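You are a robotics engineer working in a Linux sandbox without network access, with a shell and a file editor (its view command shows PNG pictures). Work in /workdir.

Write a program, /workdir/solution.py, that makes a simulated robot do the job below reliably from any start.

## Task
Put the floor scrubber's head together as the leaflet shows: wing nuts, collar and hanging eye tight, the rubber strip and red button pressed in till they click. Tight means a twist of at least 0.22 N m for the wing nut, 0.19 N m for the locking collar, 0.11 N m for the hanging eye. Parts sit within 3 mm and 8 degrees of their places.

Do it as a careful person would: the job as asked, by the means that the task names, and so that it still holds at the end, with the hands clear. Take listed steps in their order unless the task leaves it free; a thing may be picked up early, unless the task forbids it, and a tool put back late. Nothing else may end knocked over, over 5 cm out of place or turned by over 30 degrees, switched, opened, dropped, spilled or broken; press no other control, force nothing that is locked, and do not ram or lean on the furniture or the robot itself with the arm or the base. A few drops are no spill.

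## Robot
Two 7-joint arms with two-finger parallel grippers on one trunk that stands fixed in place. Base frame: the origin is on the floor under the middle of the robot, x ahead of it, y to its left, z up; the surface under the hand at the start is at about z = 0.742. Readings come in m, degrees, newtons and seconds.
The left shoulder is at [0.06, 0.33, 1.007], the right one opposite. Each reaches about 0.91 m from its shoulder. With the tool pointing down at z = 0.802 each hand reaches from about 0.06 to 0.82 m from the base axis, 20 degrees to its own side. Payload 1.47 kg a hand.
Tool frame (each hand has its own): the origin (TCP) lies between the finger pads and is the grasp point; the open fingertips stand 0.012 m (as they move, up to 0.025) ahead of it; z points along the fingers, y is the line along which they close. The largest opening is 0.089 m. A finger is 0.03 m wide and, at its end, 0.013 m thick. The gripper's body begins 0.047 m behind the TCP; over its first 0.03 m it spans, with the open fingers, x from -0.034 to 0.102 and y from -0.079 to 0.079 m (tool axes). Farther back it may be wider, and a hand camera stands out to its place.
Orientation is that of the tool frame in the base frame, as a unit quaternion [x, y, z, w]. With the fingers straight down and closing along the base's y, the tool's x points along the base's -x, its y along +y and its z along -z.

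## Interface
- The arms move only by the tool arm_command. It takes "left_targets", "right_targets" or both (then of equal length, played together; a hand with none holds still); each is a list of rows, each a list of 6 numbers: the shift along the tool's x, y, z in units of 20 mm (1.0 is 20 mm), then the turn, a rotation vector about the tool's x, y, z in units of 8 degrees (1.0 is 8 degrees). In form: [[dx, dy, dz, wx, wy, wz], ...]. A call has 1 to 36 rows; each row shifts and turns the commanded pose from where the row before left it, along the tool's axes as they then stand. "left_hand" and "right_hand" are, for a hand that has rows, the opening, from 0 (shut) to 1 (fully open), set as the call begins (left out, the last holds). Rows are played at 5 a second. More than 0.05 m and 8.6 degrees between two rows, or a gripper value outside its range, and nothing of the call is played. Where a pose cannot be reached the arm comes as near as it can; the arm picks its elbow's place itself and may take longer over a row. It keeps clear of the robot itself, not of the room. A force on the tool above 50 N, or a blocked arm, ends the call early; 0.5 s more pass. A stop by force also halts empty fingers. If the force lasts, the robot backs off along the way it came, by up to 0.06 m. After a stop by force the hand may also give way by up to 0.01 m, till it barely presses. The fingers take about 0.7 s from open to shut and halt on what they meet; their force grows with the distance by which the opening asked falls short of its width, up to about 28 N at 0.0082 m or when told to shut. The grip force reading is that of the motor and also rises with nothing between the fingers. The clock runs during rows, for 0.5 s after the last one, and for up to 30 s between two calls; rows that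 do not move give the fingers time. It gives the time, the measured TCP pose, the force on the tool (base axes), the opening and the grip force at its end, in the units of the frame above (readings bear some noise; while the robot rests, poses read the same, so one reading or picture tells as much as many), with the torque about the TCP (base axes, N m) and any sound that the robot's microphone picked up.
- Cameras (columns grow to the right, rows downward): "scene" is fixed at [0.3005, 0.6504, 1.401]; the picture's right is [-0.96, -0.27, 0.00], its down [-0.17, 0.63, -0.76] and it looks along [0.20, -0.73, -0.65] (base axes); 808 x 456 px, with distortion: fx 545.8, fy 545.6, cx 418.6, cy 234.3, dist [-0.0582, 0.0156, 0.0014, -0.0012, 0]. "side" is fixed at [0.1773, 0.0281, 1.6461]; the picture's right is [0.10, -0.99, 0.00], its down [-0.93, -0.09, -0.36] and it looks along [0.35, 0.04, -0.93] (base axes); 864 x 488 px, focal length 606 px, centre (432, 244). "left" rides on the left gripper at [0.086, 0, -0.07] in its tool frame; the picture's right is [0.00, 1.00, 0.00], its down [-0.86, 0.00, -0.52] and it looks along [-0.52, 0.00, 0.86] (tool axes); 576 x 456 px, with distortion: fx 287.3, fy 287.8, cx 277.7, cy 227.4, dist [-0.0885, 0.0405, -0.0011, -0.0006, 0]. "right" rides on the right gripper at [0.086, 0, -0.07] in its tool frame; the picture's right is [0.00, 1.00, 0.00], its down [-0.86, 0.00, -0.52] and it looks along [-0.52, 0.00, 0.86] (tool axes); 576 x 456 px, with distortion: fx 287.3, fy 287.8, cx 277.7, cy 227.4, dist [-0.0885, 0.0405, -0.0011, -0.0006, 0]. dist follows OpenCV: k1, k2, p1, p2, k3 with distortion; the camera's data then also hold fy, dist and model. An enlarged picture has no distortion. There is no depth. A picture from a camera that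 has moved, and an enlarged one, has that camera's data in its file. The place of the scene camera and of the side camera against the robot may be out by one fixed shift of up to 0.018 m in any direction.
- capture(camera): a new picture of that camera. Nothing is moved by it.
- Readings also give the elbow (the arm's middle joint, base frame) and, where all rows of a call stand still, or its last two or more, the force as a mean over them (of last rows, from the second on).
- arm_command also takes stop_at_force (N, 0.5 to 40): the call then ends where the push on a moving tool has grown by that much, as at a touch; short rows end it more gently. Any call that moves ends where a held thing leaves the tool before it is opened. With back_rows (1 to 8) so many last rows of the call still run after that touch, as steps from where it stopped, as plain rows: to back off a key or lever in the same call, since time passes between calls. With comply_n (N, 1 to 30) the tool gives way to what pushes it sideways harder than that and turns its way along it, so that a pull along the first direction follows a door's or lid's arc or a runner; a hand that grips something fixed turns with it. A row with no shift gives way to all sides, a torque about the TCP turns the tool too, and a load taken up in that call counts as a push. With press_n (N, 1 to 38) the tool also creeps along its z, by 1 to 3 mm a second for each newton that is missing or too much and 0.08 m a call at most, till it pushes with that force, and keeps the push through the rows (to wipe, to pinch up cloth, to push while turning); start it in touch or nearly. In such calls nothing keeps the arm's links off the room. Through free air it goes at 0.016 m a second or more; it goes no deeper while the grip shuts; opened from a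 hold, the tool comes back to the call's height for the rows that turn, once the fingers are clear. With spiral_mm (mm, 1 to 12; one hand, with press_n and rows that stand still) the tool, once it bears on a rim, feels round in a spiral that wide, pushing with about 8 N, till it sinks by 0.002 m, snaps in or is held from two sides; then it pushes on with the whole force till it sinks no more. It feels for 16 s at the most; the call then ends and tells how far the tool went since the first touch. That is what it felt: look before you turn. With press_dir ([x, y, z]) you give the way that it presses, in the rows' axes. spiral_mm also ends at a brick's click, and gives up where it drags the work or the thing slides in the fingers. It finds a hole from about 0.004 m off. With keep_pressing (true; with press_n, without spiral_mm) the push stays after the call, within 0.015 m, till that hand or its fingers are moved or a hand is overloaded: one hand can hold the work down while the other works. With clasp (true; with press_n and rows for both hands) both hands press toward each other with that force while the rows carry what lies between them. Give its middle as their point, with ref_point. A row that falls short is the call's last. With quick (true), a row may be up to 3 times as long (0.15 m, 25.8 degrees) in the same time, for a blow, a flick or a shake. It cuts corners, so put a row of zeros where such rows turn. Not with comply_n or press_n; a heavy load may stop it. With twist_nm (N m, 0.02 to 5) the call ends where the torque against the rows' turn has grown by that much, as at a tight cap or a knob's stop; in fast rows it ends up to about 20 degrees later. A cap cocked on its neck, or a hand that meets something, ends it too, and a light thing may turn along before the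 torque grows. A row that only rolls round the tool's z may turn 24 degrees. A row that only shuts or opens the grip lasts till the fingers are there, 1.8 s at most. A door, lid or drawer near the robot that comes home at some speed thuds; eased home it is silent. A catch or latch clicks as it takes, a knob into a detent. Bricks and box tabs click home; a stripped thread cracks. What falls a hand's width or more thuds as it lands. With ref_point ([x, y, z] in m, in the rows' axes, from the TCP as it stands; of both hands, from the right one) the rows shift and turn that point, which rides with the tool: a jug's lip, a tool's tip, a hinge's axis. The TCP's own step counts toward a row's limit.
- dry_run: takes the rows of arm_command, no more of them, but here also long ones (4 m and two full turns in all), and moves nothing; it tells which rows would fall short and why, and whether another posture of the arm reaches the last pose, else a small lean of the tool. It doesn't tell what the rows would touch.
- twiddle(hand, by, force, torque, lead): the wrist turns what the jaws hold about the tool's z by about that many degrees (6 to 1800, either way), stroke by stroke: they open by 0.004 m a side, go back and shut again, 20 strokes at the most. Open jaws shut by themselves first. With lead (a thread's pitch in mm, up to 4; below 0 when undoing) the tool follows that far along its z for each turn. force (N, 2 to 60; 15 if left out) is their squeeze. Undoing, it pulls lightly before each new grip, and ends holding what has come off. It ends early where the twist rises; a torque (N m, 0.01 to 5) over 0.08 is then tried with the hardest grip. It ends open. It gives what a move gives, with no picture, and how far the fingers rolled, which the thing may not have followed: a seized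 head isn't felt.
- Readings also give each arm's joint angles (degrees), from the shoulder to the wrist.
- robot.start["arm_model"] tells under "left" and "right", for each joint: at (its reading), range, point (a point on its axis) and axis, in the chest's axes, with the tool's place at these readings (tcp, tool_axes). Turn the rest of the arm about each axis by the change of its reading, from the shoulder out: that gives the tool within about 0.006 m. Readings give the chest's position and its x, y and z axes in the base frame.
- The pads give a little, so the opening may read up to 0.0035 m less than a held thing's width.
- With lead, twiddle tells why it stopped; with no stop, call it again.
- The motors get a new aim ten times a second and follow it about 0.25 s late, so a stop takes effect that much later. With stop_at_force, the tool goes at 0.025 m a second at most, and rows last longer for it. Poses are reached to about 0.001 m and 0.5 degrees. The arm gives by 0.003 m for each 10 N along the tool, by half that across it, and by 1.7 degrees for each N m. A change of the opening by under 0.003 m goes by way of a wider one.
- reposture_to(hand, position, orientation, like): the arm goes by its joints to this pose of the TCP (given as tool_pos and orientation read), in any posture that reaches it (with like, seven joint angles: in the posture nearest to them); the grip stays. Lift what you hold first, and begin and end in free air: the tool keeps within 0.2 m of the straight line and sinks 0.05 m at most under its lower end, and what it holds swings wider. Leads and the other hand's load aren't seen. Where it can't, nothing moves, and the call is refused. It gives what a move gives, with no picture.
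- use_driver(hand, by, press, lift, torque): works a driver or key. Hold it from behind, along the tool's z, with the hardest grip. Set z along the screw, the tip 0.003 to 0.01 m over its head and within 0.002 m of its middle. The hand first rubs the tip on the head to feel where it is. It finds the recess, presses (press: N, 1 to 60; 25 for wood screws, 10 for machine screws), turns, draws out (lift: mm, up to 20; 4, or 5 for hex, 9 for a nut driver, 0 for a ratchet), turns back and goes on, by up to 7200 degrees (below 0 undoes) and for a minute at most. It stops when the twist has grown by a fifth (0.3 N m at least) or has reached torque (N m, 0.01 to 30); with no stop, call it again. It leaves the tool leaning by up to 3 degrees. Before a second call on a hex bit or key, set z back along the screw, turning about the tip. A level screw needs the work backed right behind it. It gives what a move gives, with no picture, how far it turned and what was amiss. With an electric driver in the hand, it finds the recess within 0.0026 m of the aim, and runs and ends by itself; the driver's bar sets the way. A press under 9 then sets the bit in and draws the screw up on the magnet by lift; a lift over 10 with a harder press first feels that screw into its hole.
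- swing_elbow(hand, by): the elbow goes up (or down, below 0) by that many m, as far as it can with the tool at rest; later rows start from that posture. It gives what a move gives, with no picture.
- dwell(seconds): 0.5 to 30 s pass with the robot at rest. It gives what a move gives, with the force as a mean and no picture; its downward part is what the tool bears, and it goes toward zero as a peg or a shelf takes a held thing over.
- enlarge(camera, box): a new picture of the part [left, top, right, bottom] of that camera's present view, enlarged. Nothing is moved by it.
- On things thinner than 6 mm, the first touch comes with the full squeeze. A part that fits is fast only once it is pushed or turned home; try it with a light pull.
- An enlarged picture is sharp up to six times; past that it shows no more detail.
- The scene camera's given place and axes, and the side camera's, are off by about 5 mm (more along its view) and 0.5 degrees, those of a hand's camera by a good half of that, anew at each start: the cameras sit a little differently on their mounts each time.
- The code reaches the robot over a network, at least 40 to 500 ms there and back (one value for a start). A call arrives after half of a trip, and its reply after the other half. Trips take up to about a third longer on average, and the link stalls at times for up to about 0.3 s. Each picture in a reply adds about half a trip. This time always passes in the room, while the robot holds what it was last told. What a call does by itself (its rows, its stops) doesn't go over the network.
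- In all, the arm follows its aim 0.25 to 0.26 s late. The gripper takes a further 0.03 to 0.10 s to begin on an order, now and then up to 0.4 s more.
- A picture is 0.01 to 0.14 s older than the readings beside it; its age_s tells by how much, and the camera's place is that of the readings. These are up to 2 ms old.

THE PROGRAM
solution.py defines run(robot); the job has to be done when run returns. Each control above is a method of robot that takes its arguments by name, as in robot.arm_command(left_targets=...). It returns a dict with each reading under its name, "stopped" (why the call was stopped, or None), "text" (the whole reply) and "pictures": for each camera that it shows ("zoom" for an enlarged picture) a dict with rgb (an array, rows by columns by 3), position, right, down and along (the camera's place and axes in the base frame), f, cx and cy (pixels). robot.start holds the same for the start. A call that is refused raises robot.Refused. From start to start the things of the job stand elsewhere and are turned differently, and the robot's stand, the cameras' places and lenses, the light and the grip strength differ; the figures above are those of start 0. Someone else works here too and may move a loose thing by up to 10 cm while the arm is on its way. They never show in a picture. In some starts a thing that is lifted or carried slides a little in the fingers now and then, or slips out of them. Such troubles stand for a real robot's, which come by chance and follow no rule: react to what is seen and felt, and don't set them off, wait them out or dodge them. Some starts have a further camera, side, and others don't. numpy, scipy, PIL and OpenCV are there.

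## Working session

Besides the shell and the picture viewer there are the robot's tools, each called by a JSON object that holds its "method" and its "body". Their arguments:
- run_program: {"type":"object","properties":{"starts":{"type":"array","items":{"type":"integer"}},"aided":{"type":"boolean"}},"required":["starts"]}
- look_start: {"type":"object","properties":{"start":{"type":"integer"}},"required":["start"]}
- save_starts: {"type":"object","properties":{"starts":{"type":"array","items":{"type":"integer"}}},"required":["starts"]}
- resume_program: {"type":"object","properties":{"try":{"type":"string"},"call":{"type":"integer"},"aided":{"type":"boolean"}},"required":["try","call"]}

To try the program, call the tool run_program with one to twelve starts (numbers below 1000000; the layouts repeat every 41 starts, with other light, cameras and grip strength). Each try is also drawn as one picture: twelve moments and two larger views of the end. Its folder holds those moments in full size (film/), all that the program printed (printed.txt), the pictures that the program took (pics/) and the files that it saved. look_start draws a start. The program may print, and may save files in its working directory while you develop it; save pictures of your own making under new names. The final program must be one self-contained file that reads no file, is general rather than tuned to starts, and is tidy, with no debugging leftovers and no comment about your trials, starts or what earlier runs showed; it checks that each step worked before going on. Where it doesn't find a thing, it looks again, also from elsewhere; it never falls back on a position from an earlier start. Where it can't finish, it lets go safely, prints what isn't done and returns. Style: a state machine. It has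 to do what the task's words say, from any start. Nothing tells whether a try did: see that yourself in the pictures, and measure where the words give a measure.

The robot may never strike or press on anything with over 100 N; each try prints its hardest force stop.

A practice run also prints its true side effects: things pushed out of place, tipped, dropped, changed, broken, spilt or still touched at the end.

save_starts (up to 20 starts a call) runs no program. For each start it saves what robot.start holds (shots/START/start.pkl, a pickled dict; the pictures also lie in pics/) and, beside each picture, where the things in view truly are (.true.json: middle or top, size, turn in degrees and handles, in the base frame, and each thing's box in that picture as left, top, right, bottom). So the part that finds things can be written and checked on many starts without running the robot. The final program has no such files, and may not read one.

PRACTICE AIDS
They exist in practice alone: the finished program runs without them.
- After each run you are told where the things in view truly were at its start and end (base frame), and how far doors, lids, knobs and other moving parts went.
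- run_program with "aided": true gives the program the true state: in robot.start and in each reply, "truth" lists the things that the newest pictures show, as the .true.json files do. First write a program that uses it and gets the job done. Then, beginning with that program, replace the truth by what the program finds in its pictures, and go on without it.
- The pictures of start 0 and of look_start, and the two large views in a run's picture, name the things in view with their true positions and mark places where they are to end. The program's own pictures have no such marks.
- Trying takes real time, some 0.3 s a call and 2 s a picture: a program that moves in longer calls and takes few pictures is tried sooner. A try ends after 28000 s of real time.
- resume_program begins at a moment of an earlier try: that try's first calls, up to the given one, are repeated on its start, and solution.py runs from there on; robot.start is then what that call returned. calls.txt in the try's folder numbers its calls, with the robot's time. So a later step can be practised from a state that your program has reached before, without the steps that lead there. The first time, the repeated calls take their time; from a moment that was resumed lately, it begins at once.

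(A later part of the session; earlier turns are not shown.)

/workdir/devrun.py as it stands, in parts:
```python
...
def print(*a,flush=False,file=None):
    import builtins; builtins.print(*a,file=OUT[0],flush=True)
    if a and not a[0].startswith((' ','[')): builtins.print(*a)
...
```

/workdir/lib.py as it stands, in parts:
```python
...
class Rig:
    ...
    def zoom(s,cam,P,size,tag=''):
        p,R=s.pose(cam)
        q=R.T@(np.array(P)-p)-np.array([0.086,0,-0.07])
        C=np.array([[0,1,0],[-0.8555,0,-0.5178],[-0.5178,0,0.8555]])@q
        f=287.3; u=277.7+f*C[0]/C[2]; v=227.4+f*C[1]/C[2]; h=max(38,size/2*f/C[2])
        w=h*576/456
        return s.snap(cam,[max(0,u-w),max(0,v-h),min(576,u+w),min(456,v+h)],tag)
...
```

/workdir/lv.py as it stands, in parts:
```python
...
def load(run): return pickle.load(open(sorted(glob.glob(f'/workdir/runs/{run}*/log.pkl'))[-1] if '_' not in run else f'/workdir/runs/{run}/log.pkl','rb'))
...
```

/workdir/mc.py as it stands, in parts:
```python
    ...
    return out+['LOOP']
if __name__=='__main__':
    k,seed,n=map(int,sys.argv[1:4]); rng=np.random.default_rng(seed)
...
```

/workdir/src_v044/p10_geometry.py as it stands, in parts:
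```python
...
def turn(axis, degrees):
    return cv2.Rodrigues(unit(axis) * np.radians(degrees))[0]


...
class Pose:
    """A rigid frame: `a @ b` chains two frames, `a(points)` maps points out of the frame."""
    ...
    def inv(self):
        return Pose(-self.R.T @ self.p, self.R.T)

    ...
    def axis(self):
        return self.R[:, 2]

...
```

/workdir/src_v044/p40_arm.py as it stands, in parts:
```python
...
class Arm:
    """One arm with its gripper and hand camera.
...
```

```bash
cd /workdir && cat > pv.py <<'E'
"""pv.py run_start from to [cols w] : contact sheet of the program's pictures, by picture number"""
import sys,glob,cv2,numpy as np,os
def sheet(items,cols,w,out='v/a.png'):
    ims=[]
    for f,l in items:
        im=cv2.imread(f); im=cv2.resize(im,(w,int(w*.79)),interpolation=cv2.INTER_AREA); cv2.putText(im,l,(3,14),0,.5,(0,255,255),1); ims.append(im)
    while len(ims)%cols: ims.append(ims[0]*0)
    cv2.imwrite(out,np.vstack([np.hstack(ims[i:i+cols]) for i in range(0,len(ims),cols)]))
if __name__=='__main__':
    items=[]
    for spec in sys.argv[1].split('+'):
        run,a,b=spec.split(':')
        fs=sorted(glob.glob(f'runs/{run}/pics/*.png'),key=lambda f:int(os.path.basename(f).split('_')[0]))
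        items+=[(f,run[-2:]+' '+os.path.basename(f).split('_')[0]) for f in fs if int(a)<=int(os.path.basename(f).split('_')[0])<=int(b)]
    sheet(items,int(sys.argv[2]),int(sys.argv[3]),*sys.argv[4:]); print(len(items))
E
sed -n 130,141p src/p35_search.py; sed -n 1,128p src/p35_search.py; python - <<'E'
import glob,os
for s in (35,39):
    n=[l.split() for l in open(f'/workdir/runs/044_start{s}/calls.txt')]
    en=[int(x[0]) for x in n if x[3]=='enlarge']; fs=sorted(int(os.path.basename(f).split('_')[0]) for f in glob.glob(f'/workdir/runs/044_start{s}/pics/*zoom.png'))
    print(len(en),len(fs),list(zip(en,fs))[::25])
E
```

```text
BLOCK_KIND = Kind('scrubber block', BLOCK, (0.1, 0.05, 0.1), (0.6, 0.12, 0.12), [(0, 360)], 2.5)
GAUGE_KIND = Kind('gauge', GAUGE, BLOCK_KIND.tone, BLOCK_KIND.spread, [], 2.5)
PLATE_KIND = Kind('socket plate', PLATE, (-0.4, -0.45, 0.03), (0.7, 0.2, 0.12), [(0, 180), (92.7, 360)], 2.0)
NUT_KIND = Kind('wing nut', NUT, (-0.1, -0.08, -0.14), (0.9, 0.08, 0.08), [(0, 180), (97.4, 360)])
COLLET_KIND = Kind('collet', COLLET, (0.2, -0.1, -0.13), (0.6, 0.08, 0.08),
                   [(0, ROUND), (73.5, 360), (101.9, 360), (180, ROUND)], 1.2)
COLLAR_KIND = Kind('locking collar', COLLAR, (-0.62, -0.1, -0.16), (0.4, 0.08, 0.09),
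                   [(0, ROUND), (90, 360), (180, ROUND)], 1.3)
EYE_KIND = Kind('hanging eye', EYE, (-0.2, 0.1, 0.38), (0.8, 0.13, 0.19), [(0, 180), (98.7, 360)])
BUTTON_KIND = Kind('red button', BUTTON, (-0.3, 0.55, -0.08), (0.7, 0.24, 0.14),
                   [(0, ROUND), (63.4, 360), (90, 360), (180, ROUND)])
STRIP_KIND = Kind('rubber strip', STRIP, (-0.62, -0.09, -0.15), (0.4, 0.08, 0.09), [(0, 180), (90, 360)], 1.8)


# ---------------------------------------------------------------- finding things

DIRECTIONS = 12
ROUND = 0


def resting(shape, R, level):
    """The shape turned by R and at rest on that level, with its middle over the origin."""
    return Pose([*-(R @ shape.centre)[:2], level - (shape.corners @ R[2]).min()], R)


class Kind:
    """What a thing looks like, and the ways in which it can lie: (tilt about its x, period of its yaw)."""

    def __init__(self, name, shape, tone, spread, ways, pixel=1.0):
        self.name, self.shape, self.ways, self.pixel = name, shape, ways, pixel * MM
        self.tone, self.spread = np.float32(tone), np.float32(spread)
        self.round = (0, ROUND) in ways

    def likeness(self, tones):
        return np.exp(-0.5 * (((tones - self.tone) / self.spread) ** 2).sum(-1))

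    def stances(self, level):
        step = np.degrees(3.2 * self.pixel / self.shape.radius)
        return [resting(self.shape, turn(Z, yaw) @ turn(X, tilt), level) for tilt, period in self.ways
                for yaw in np.linspace(0, period, int(period / step) + 1, endpoint=False)]

    def around(self, pose, degrees):
        """The pose, moved over the origin and turned to both sides about the vertical."""
        middle = pose(self.shape.centre)
        count = int(np.radians(degrees) * self.shape.radius / (3 * self.pixel) + 0.9)
        return [pose.turned(turn(Z, yaw), middle).shifted(middle * [-1, -1, 0])
                for yaw in np.linspace(-degrees, degrees, 2 * count + 1) * bool(count)]


class Overhead:
    """A view redrawn from straight above: one layer for each direction of edge, and one for the kind's colour."""

    def __init__(self, view, kind, low, high, level, others):
        self.view, self.low, self.level, self.pixel = view, low, level, kind.pixel
        xs, ys = (np.arange(a, b + 2 * kind.pixel, kind.pixel) for a, b in zip(low, high))
        grid = np.dstack([*np.meshgrid(xs, ys, indexing='ij'), np.full((len(xs), len(ys)), level)])
        pixels = view.project(grid).astype(np.float32)
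        free = view.rgb.any(2).astype(np.uint8)
        for shape, pose in [*view.blind, *others]:
            cv2.fillConvexPoly(free, cv2.convexHull(view.project(pose(shape.corners)).astype(np.int32)), 0)
        self.free = cv2.erode(cv2.remap(free, pixels, None, cv2.INTER_NEAREST), np.ones((5, 5)))
        blur = max(0.5, 0.45 * kind.pixel * view.scale(grid.mean((0, 1))))
        tones = view.tones(sample(cv2.GaussianBlur(logarithm(view.rgb, 8), (0, 0), blur), pixels))
        gx, gy = (cv2.Scharr(tones * np.float32([1, 2, 2]), -1, dx, 1 - dx, scale=1 / 32) for dx in (0, 1))
        xx, xy, yy = (gx * gx).sum(2), (gx * gy).sum(2), (gy * gy).sum(2)
        self.layers = np.empty((DIRECTIONS + 1, *self.free.shape), np.float32)
        for k, a in enumerate(np.arange(DIRECTIONS) * np.pi / DIRECTIONS):
            across = np.float32(np.cos(a) ** 2) * xx + np.float32(np.sin(2 * a)) * xy + np.float32(np.sin(a) ** 2) * yy
            clear = across / (across + 0.03 ** 2) * (across / (xx + yy + 1e-9)) ** 4
            clear = cv2.GaussianBlur(clear, (0, 0), 0.7)
            self.layers[k] = (clear - 0.6 * cv2.blur(clear, (11, 11))) * self.free
        colour = kind.likeness(tones)
        self.coloured = (colour > 0.5) * self.free
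        around = cv2.blur(colour, (2 * int(1.2 * kind.shape.radius / kind.pixel) + 1,) * 2)
        self.layers[-1] = (colour - 0.2 - 0.6 * around) * self.free

    def cells(self, points):
        """Where the points show in the layers."""
        eye = self.view.camera.p
        return ((eye + (points - eye) * (self.level - eye[2]) / (points - eye)[:, 2:])[:, :2] - self.low) / self.pixel

    def scores(self, shape, pose, half):
        """How well the shape's edges and its colour match, for each shift of the pose by up to `half` cells."""
        index = shape.facing(pose.inv(self.view.camera.p))
        cells = self.cells(pose(shape.points[index]))
        along = self.cells(pose(shape.points[index] + shape.stretches[index])) - cells
        drawn = np.cumsum(np.linalg.norm(along, axis=1))
        count = 60 + int(600 * shape.radius)
        some = np.searchsorted(drawn, (np.arange(count) + 0.5) / count * drawn[-1])
        cells, along = cells[some], along[some]
        layer = np.round(np.arctan2(along[:, 0], -along[:, 1]) / np.pi * DIRECTIONS).astype(int) % DIRECTIONS
        windows = sliding_window_view(self.layers, (2 * half + 1, 2 * half + 1), (1, 2))
        edge, skin = (np.clip(np.round(c).astype(int) - half, 0, np.array(windows.shape[1:3]) - 1).T
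                      for c in (cells, self.cells(pose(shape.skin))))
        return (all_round(windows[layer, edge[0], edge[1]], unit(along), np.ones(count))
                + 0.3 * windows[-1, skin[0], skin[1]].mean(0))


def search(kind, stances, views, low, high, others=(), count=6):
    """The likeliest poses of a kind whose middle lies between two corners, roughly and best first."""
    shape, low, high = kind.shape, np.asarray(low[:2]), np.asarray(high[:2])
    level = np.mean([stance(shape.points)[:, 2].mean() for stance in stances[:: len(stances) // 5 + 1]])
    margin = shape.radius + 0.03
    sheets = [Overhead(view, kind, low - margin, high + margin, level, others) for view in views]
    widest = min(0.17 * min(view.camera.p[2] - level for view in views) * kind.pixel / MM, 70 * kind.pixel)
    tiles = np.ceil((high - low) / widest).astype(int)
    half = int(((high - low) / tiles).max() / 2 / kind.pixel) + 1
    found = []
    for tile in np.ndindex(*tiles):
        middle = np.r_[low + (np.array(tile) + 0.5) * (high - low) / tiles, 0]
        i, j = np.round((middle[:2] - low + margin) / kind.pixel).astype(int)
        reach = half + int(0.8 * shape.radius / kind.pixel)
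        patch = np.s_[max(i - reach, 0):i + reach, max(j - reach, 0):j + reach]
        useful = [sheet for sheet in sheets if sheet.free[patch].mean() > 0.1]
        if sum(sheet.coloured[patch].sum() for sheet in useful) < 40:
            continue
        for stance in stances:
            scores = sum(sheet.scores(shape, stance.shifted(middle), half) for sheet in useful) / max(len(useful), 1.5)
            best = np.array(np.unravel_index(scores.argmax(), scores.shape))
            found.append((scores.max(), stance.shifted(middle + np.r_[(best - half) * kind.pixel, 0])))
    chosen = []
    for _, pose in sorted(found, key=lambda item: -item[0]):
        if len(chosen) < count and all(np.linalg.norm(pose(shape.centre) - other(shape.centre)) > 0.012
                                       or angle(pose.axis, other.axis) > 30 for other in chosen):
            chosen.append(pose)
    return chosen


def colouring(kind, pose, views, others=()):
    """How much of the shape has the kind's colour in the views, from 0 to 1."""
    skin = pose(kind.shape.skin)
    tones = np.concatenate([view.tones_at(skin)[view.sees(skin, others)] for view in views])
    return kind.likeness(tones).mean() if len(tones) else 0.0


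def merit(kind, pose, views, others=()):
    """How well edges and colour in the views bear a pose out, from 0 to 1."""
    return agreement(kind.shape, pose, views, others, 0.35 * MM) * min(1.0, colouring(kind, pose, views, others) / 0.5)


407 407 [(4, 6), (36, 45), (81, 99), (205, 236), (335, 375), (390, 432), (474, 520), (551, 600), (608, 659), (655, 708), (691, 745), (728, 783), (768, 824), (807, 864), (848, 906), (889, 948), (931, 991)]
474 474 [(4, 6), (35, 43), (78, 95), (131, 155), (255, 289), (381, 422), (434, 477), (543, 590), (628, 678), (672, 723), (733, 786), (768, 822), (801, 856), (833, 888), (869, 925), (905, 962), (941, 999), (975, 1034), (1011, 1071)]
```

```bash
cd /workdir && python pv.py 044_start35:615:712 8 200 v/a.png; python pv.py 044_start37:645:735+044_start38:635:705 10 170 v/b.png;  python pv.py 044_start39:705:800 8 220 v/c.png
```

```text
42
51
48
```

View /workdir/v/a.png

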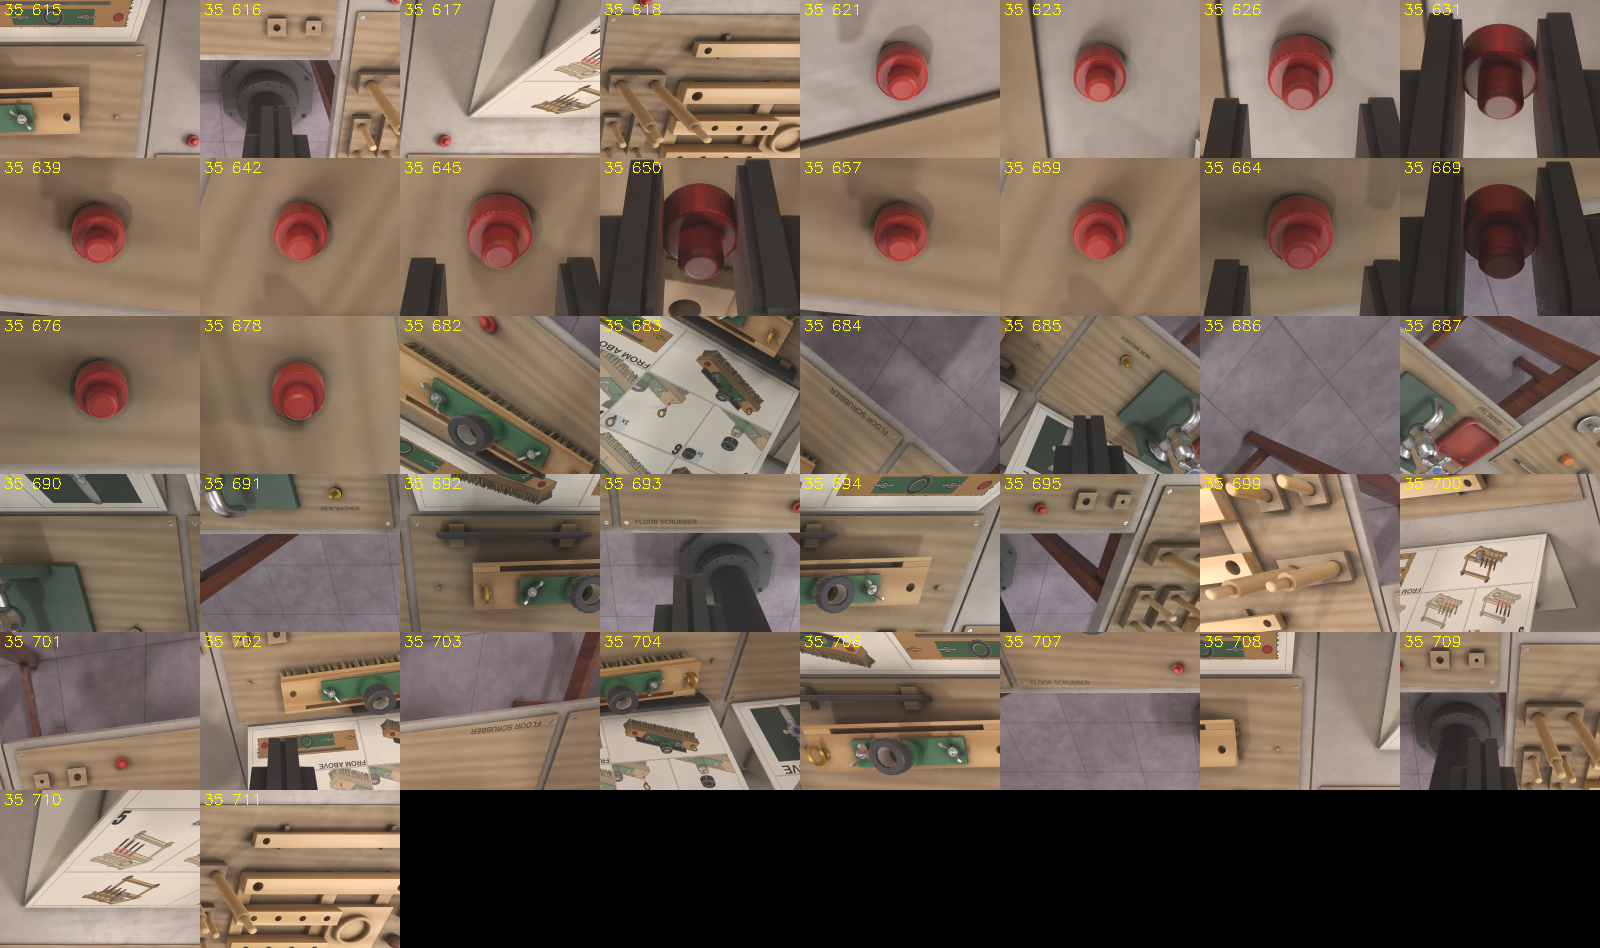

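View /workdir/v/b.png

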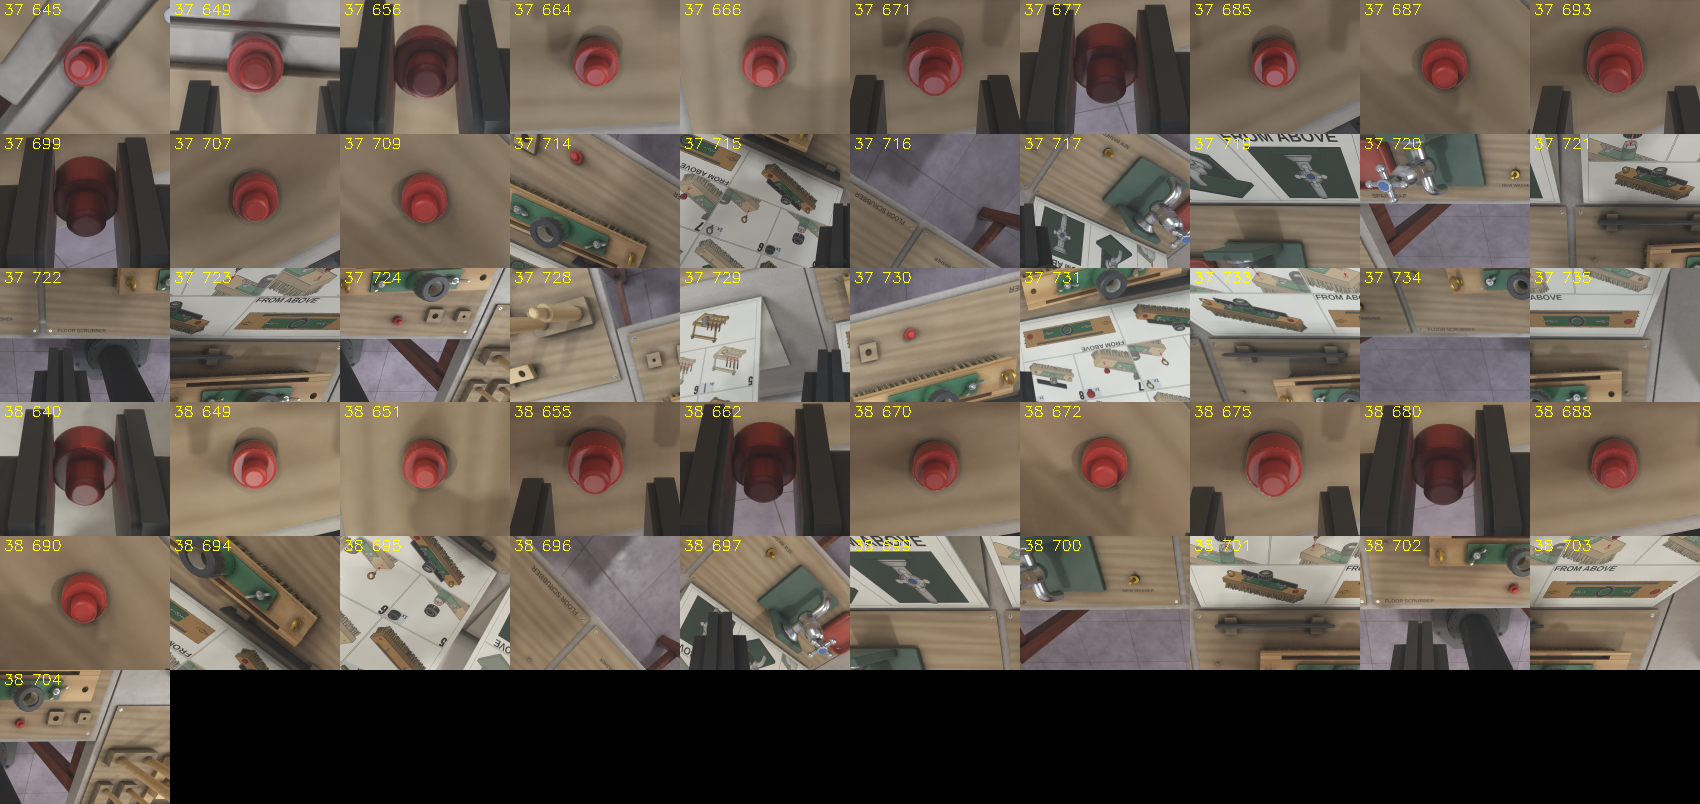

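View /workdir/v/c.png

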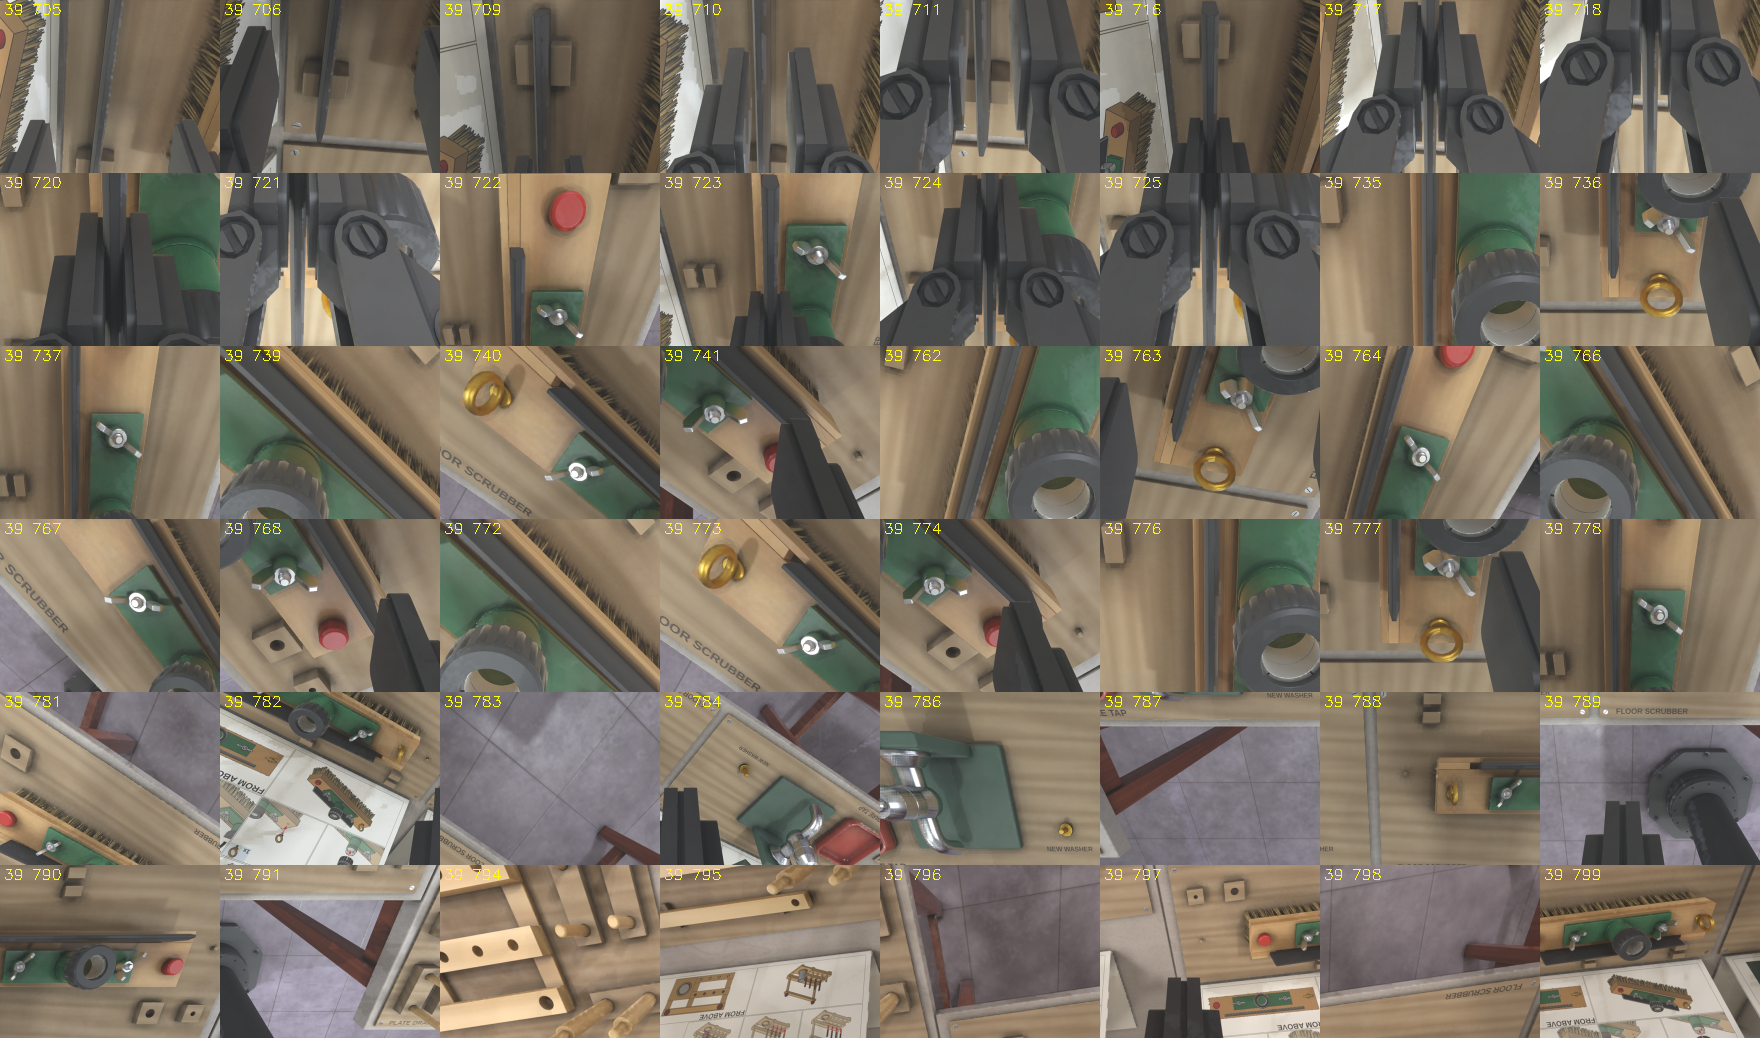

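```bash
cd /workdir && export OMP_NUM_THREADS=1 OPENBLAS_NUM_THREADS=1; cat > s39.py <<'E'
from dev import *
import json
st=pickle.load(open('shots/0/start.pkl','rb')); A=Arm(None,'left',st)
def cam(n,run='044_start39'):
    j=json.load(open(f'runs/{run}/pics/{n}_zoom.json')); return Pose(j['position'],Rotation.from_matrix(np.transpose([j['right'],j['down'],j['along']])).as_matrix())
M=Pose([.086,0,-.07],Rotation.from_matrix(np.transpose([[0,1,0],[-.856,0,-.517],[-.517,0,.856]])).as_matrix())
for n in (709,716,720,725,735):
    T=cam(n)@M.inv; print(n,(T.p*1000).round(1),T.R[:,0].round(3),T.axis.round(3))
S=Pose([.76,.24,.744+.035],turn(Z,-90)); H=(cam(716)@M.inv).inv@S; print('in hand',(H.p*1000).round(1))
C=cam(720)@M.inv@H; print('carry',(C.p*1000).round(1),C.R[:,0].round(3))
E
python s39.py; sed -n 130,175p src/p20_shapes.py; cat devrun.py | head -90; python pv.py 044_start39:709:725 4 440 v/a.png
```

```text
709 [752.5 209.4 813.6] [-0.   -1.    0.01] [ 0.07 -0.01 -1.  ]
716 [753.  208.6 813.2] [-0.   -1.    0.01] [ 0.07 -0.01 -1.  ]
720 [697.1 139.  853.9] [-0.   -1.    0.01] [-0.   -0.01 -1.  ]
725 [697.1 139.  854. ] [-0.   -1.    0.01] [-0.   -0.01 -1.  ]
735 [697.8 172.7 907.7] [ 0.   -1.   -0.01] [ 0.    0.01 -1.  ]
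in hand [-31.8  -4.5  34.3]
carry [701.7 170.5 819.3] [-0. -1. -0.]
        return index[~self.hides(eye, self.points[index])]


ON_EDGE = turn(X, 90)
STUDS = [(-60, -7), (60, -7)]
EYE_HOLE, BUTTON_HOLE, SLOT_Y = (-118, -7), (118, -7), 21
EYE_RING = np.array([0, 0, 23.5])
STUD = lathe([(0, 0), (2.95, 0), (2.95, 18.7), (2, 20.1), (0, 20.1)], 16)
WING = placed(prism([(6, 0.2), (16.85, 12.5), (16.5, 18.6), (12, 19.5), (4.4, 8.6)], -1.45, 1.45), R=ON_EDGE)

BLOCK = Shape(prism(rectangle(-135, 135, -28.9, 28.9), -22.5, 0) + [f for s in STUDS for f in placed(STUD, (*s, 0))],
              2.0, [(circle(*EYE_HOLE, 2.95), 0), (circle(*BUTTON_HOLE, 5.37), 0),
                    (rectangle(-100.3, 100.3, SLOT_Y - 3.33, SLOT_Y + 3.33), 0)],
              [box(-135, 135, -29, 29, -52, 0)] + [post(*s, 3, 0, 20) for s in STUDS])
# The block as the gauge for calibrating the cameras, where its distance is not known well.
GAUGE = copy.copy(BLOCK)
GAUGE.glancing = 0.25
PLATE = Shape(prism(rectangle(-73.9, 73.9, -16.9, 16.9), 0, 4.9)
              + lathe([(15.1, 4.9), (15.1, 44), (13.75, 44), (13.75, 4.9)]),
              2.0, [(circle(x, 0, 3.7), 4.9) for x in (-60, 60)],
              [box(-74, 74, -17, 17, 0, 5), post(0, 0, 15.5, 5, 44)])
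NUT = Shape(lathe([(3.35, 0), (7, 0), (5.65, 9.85), (3.35, 9.85)], 24) + WING + placed(WING, R=turn(Z, 180)), 1.0,
            boxes=[post(0, 0, 7, 0, 10), box(-17, 17, -1.5, 1.5, 3, 20)])
COLLET = Shape(lathe([(10.2, 0), (11.8, 0), (11.8, 11.6), (15.1, 11.6), (13.5, 20.7), (10.2, 20.7)]), 1.5,
               boxes=[post(0, 0, 11.6, 0, 12), post(0, 0, 15.2, 12, 21)])
COLLAR = Shape(lathe([(16, 0), (20, 0), (20, 20.35), (18.6, 22), (11.6, 22), (11.6, 18.4), (16, 18.4)]), 1.5,
               boxes=[post(0, 0, 20, 0, 22)])
EYE = Shape(lathe([(0, 0), (1.95, 0), (1.95, 9.4), (6, 9.4), (6, 10.9), (0, 10.9)], 16)
            + placed(lathe(circle(10.45, 0, 2.25, 16)), EYE_RING, ON_EDGE), 1.5,
            boxes=[post(0, 0, 2.2, 0, 9), post(0, 0, 6, 8.5, 10.7), box(-12.8, 12.8, -2.3, 2.3, 10.7, 36.3)])
BUTTON = Shape(lathe([(0, 0), (4.2, 0), (5, 1), (5, 8.9), (9, 8.9), (9, 16.15), (7.2, 18), (0, 18)]), 1.5,
               boxes=[post(0, 0, 5, 0, 9), post(0, 0, 9, 9, 18)])
STRIP = Shape(placed(prism([(-2.9, 0), (2.9, 0), (2.9, 24.6), (1.15, 32), (-1.15, 32), (-2.9, 24.6)], -100, 100),
                     R=turn(Z, 90) @ ON_EDGE), 2.5, boxes=[box(-100, 100, -3, 3, 0, 32)], dark=True)

# The board that the job lies on; all that is fixed on and around it is given from the middle of its top.
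TABLE_LEVEL, BOARD_LEVEL, BLOCK_LEVEL = 0.740, 0.744, 0.796
BOARD = Shape(prism(rectangle(-110, 110, -225, 225), -4, 0) + prism(rectangle(-73, -44, -146.5, -117.5), 0, 11)
              + prism(rectangle(-70.5, -46.5, -204, -180), 0, 11),
              3.0, [(circle(x, y, 3.8), 0) for x in (-101.5, 101.5) for y in (-216.5, 216.5)])
GROUND = [box(-900, 900, -900, 900, -200, -4), box(-110, 110, -225, 225, -20, 0), box(-110, 110, 240, 700, -20, 0),
          box(-450, -40, -800, -258, -20, 0)]
LEAFLETS = (moved([box(0, 30, -215, 700, 0, 325)], Pose((0.116, 0, 0), turn(Y, 36)))
            + moved([box(0, 30, -800, -335, 0, 325)], Pose((0.018, 0, 0), turn(Y, 36))))
HOLDERS = [box(-73, -44, -146.5, -117.5, 0, 11), box(-70.5, -46.5, -204, -180, 0, 11), post(19.5, 190, 5, 0, 10),
           post(19.5, -190, 5, 0, 10), box(72, 98, 2, 22, 0, 16), box(72, 98, 148, 168, 0, 16)]
"""development wrapper: logs states, fits and forces"""
import sys,os,time,traceback
import dev
from dev import *
LOG=[]; NS=vars(dev)
def pack(v): return dict(raw=cv2.imencode('.jpg',v.rgb,[1,93])[1],f=v.f,centre=v.centre,tool=(v.tool.p,v.tool.R),mount=(v.mount.p,v.mount.R),wood=v.wood[1:],blind=[(p.p,p.R) for _,p in v.blind])
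SH={id(NS[n]):n for n in('BLOCK','PLATE','NUT','COLLET','COLLAR','EYE','BUTTON','STRIP','BOARD','GAUGE')}
CUR={}
def note(tag,shape,pose,views,others,guess=None,**k):
    LOG.append(dict(tag=tag,t=CUR['job'].arms[0].readings['t'],shape=SH[id(shape)],pose=(pose.p,pose.R),guess=guess and (guess.p,guess.R),views=[pack(v) for v in views if v.size[0]<700],others=[(SH[id(s)],p.p,p.R) for s,p in others],**k))
    return len(LOG)-1
def rel(a,b):
    d=a.inv@b; return f"d{d.p*1000} r{Rotation.from_matrix(d.R).as_rotvec(degrees=True)}"
def terr(name,pose,shape):
    T=[t for t in CUR['job'].arms[0].readings.get('truth',[]) if t['name']==name.replace('red','colour')]
    if not T: return ''
    t=min(T,key=lambda t:np.linalg.norm(pose(shape.centre)-t['centre'])); return f"err{(pose(shape.centre)-t['centre'])*1000} tt{t['tilt']}"
def hook(name,after):
    f=NS[name]
    if hasattr(f,'hooked'): return
    def g(*a,**k):
        r=f(*a,**k); after(r,*a,**k); return r
    g.hooked=1; NS[name]=g
OUT=[sys.stdout]
def print(*a,flush=False,file=None):
    import builtins; builtins.print(*a,file=OUT[0],flush=True)
    if a and not a[0].startswith((' ','[')): builtins.print(*a)
NS['print']=print
def P(*a): print('     ',*a,flush=True)
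hook('find_part',lambda r,kind,guess,views,others:P('part #%d'%note('part',kind.shape,r[1],views,others,guess),'q%.2f'%r[0],pstr(r[1]),terr(kind.name,r[1],kind.shape)))
hook('find_level',lambda r,kind,guess,views,reach,deg,others=(),spot=0:P(SH[id(kind.shape)],'#%d'%note('level',kind.shape,r[1],views,others,guess),'q%.2f'%r[0],'moved',(guess.inv@r[1]).p[:2]*1000,'%.2f'%heading((guess.inv@r[1]).R[:,0])))
hook('best_fit',lambda r,kind,starts,views,*a:len(views)==4 and views[0].size[0]>700 and kind is BLOCK_KIND and P('survey block q%.2f'%r[0],pstr(r[1])))
hook('find_in_hand',lambda r,kind,pose,pinched,views,others:P('hand #%d'%note('hand',kind.shape,r[1],views,others,pose,pinched=(pinched.p,pinched.R)),'q%.2f'%r[0],rel(pinched,r[1]@pose.inv@pinched),terr(kind.name,r[1],kind.shape)))
hook('find_seated',lambda r,world,part,views:P('seated #%d'%note('seated',part.shape,world.block@r[1],views,world.solids(part)),'q%.2f'%r[0],pstr(part.seat.inv@r[1]),terr(part.name,world.block@r[1],part.shape)))
hook('calibrate',lambda r,shape,start,guesses,views:P('mount',rel(NOM,r[1]),[round(agreement(shape,r[0],[v]),2) for v in views],note('cal',shape,r[0],views,[])))
hook('sort_out',lambda r,world,*a:[P(p.name,pstr(p.lying),terr(p.name,p.lying,p.shape)) if p.lying else P(p.name,'NOT FOUND') for p in world.parts if not p.seated])
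_feel,_twist,_grip,_call,_follow=Arm.feel,Arm.twist,Arm.grip,Arm.call,Arm.can_follow
def feel(s,goal,force,step=MM):
    r=_feel(s,goal,force,step); j=CUR['job']
    P('feel',force,'TOUCH' if r else 'free','off',(s.pose.p-goal.p)*1000,'F',s.read('ft_force'),('held '+pstr(j.held_pose(s))) if s.load and j.way.goal.state is State.CARRY else ''); return r
def twist(s,n):
    r=_twist(s,n)
    if n>1: P('twist %.3f spin %.0f w %.1f'%(r,s.spin(s.pose),s.width*1000),'F',s.read('ft_force'))
    return r
def call(s,control,**k):
    j0=s.read('joint angles'); t0=time.time(); r=_call(s,control,**k); CUR['calls']+=1; CUR['sim']=CUR.get('sim',0)+time.time()-t0
    if control in('reposture_to','swing_elbow'): P(control,s.side,j0[:3],s.read('joint angles')[:3])
    x=[l for l in r['text'].split('\n') if 'heard' in l or 'reach' in l]
    if x or (r.get('stopped') and 'as much as' not in r['stopped']): P('!!',s.side,control,(r.get('stopped') or '')[:150],[l[:200] for l in x])
    return r
def follow(s,*g):
    r=_follow(s,*g); CUR['calls']+=1
    if not r:
        fr=s.route(*g); rows=[row for a,b in zip((s.aim,*fr),fr) for row in rows_between(a,b,1.0,90)]
        P('dry run failed',s.side,len(rows),s.robot.dry_run(**{f'{s.side}_targets':rows})['text'][:400].replace('\n',' '))
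    return r
def grip(s,o):
    r=_grip(s,o)
    if o==0 and CUR['state']!='screw': P('grip w %.1f'%(r*1000),'ff',s.read('finger_force'))
    elif o==0: CUR['ws'].append(round(r*1000,1))
    return r
Arm.feel,Arm.twist,Arm.call,Arm.can_follow,Arm.grip=feel,twist,call,follow,grip
def wrap_state(name):
    f=getattr(Job,name)
    def g(self):
        CUR['state']=name; CUR['ws']=[]
        print(f"[{self.arms[0].readings['t']:.0f}s real {time.time()-CUR['t0']:.0f} sim {CUR.get('sim',0):.0f} c{CUR['calls']}] {name.upper()} {self.part.name}",flush=True)
        if name=='pick':
            w=self.way; g_=w.grasp; T=picking_frame(w.arm,self.part.lying,g_,w.start)
            P(w.arm.side,'cost %.1f'%w.cost,'w%.1f'%(g_.width*1000),'point in tool',g_.tool.inv(g_.point)*1000,'lean %.0f'%(angle(g_.tool.axis,-Z)*np.sign(g_.tool.R[2,0])),'picklean %.0f spin %.0f'%(angle(T.axis,-Z),w.arm.spin(T)),w.start,w.goal.state.name,w.goal.side)
        try: return f(self)
        except Setback:
            for a in self.arms: P(a.side,'j',a.read('joint angles'),'p',a.pose.p*1000,'aimgap %.1f'%(a.pose.gap(a.aim)[0]*1000),'F',a.read('ft_force'))
            raise
        finally:
            if CUR['ws']: P('widths',CUR['ws'])
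    setattr(Job,name,g)
for s in State: wrap_state(s.value)
def devrun(robot,only=None,setup=None):
    OUT[0]=open('dev.txt','w'); LOG.clear(); j=Job(robot); CUR.update(job=j,t0=time.time(),calls=0)
    P({k:v for k,v in os.environ.items() if 'THREAD' in k},cv2.getNumThreads())
    if only is not None:
        for i,p in enumerate(j.world.parts): p.done=i not in only
    if setup: setup(j)
    try: j.run()
    except Exception: print(traceback.format_exc())
    import resource; P('peak MB',resource.getrusage(0).ru_maxrss//1024,'cpu %.0f'%time.process_time())
    pickle.dump(LOG,open('log.pkl','wb'))
12
```

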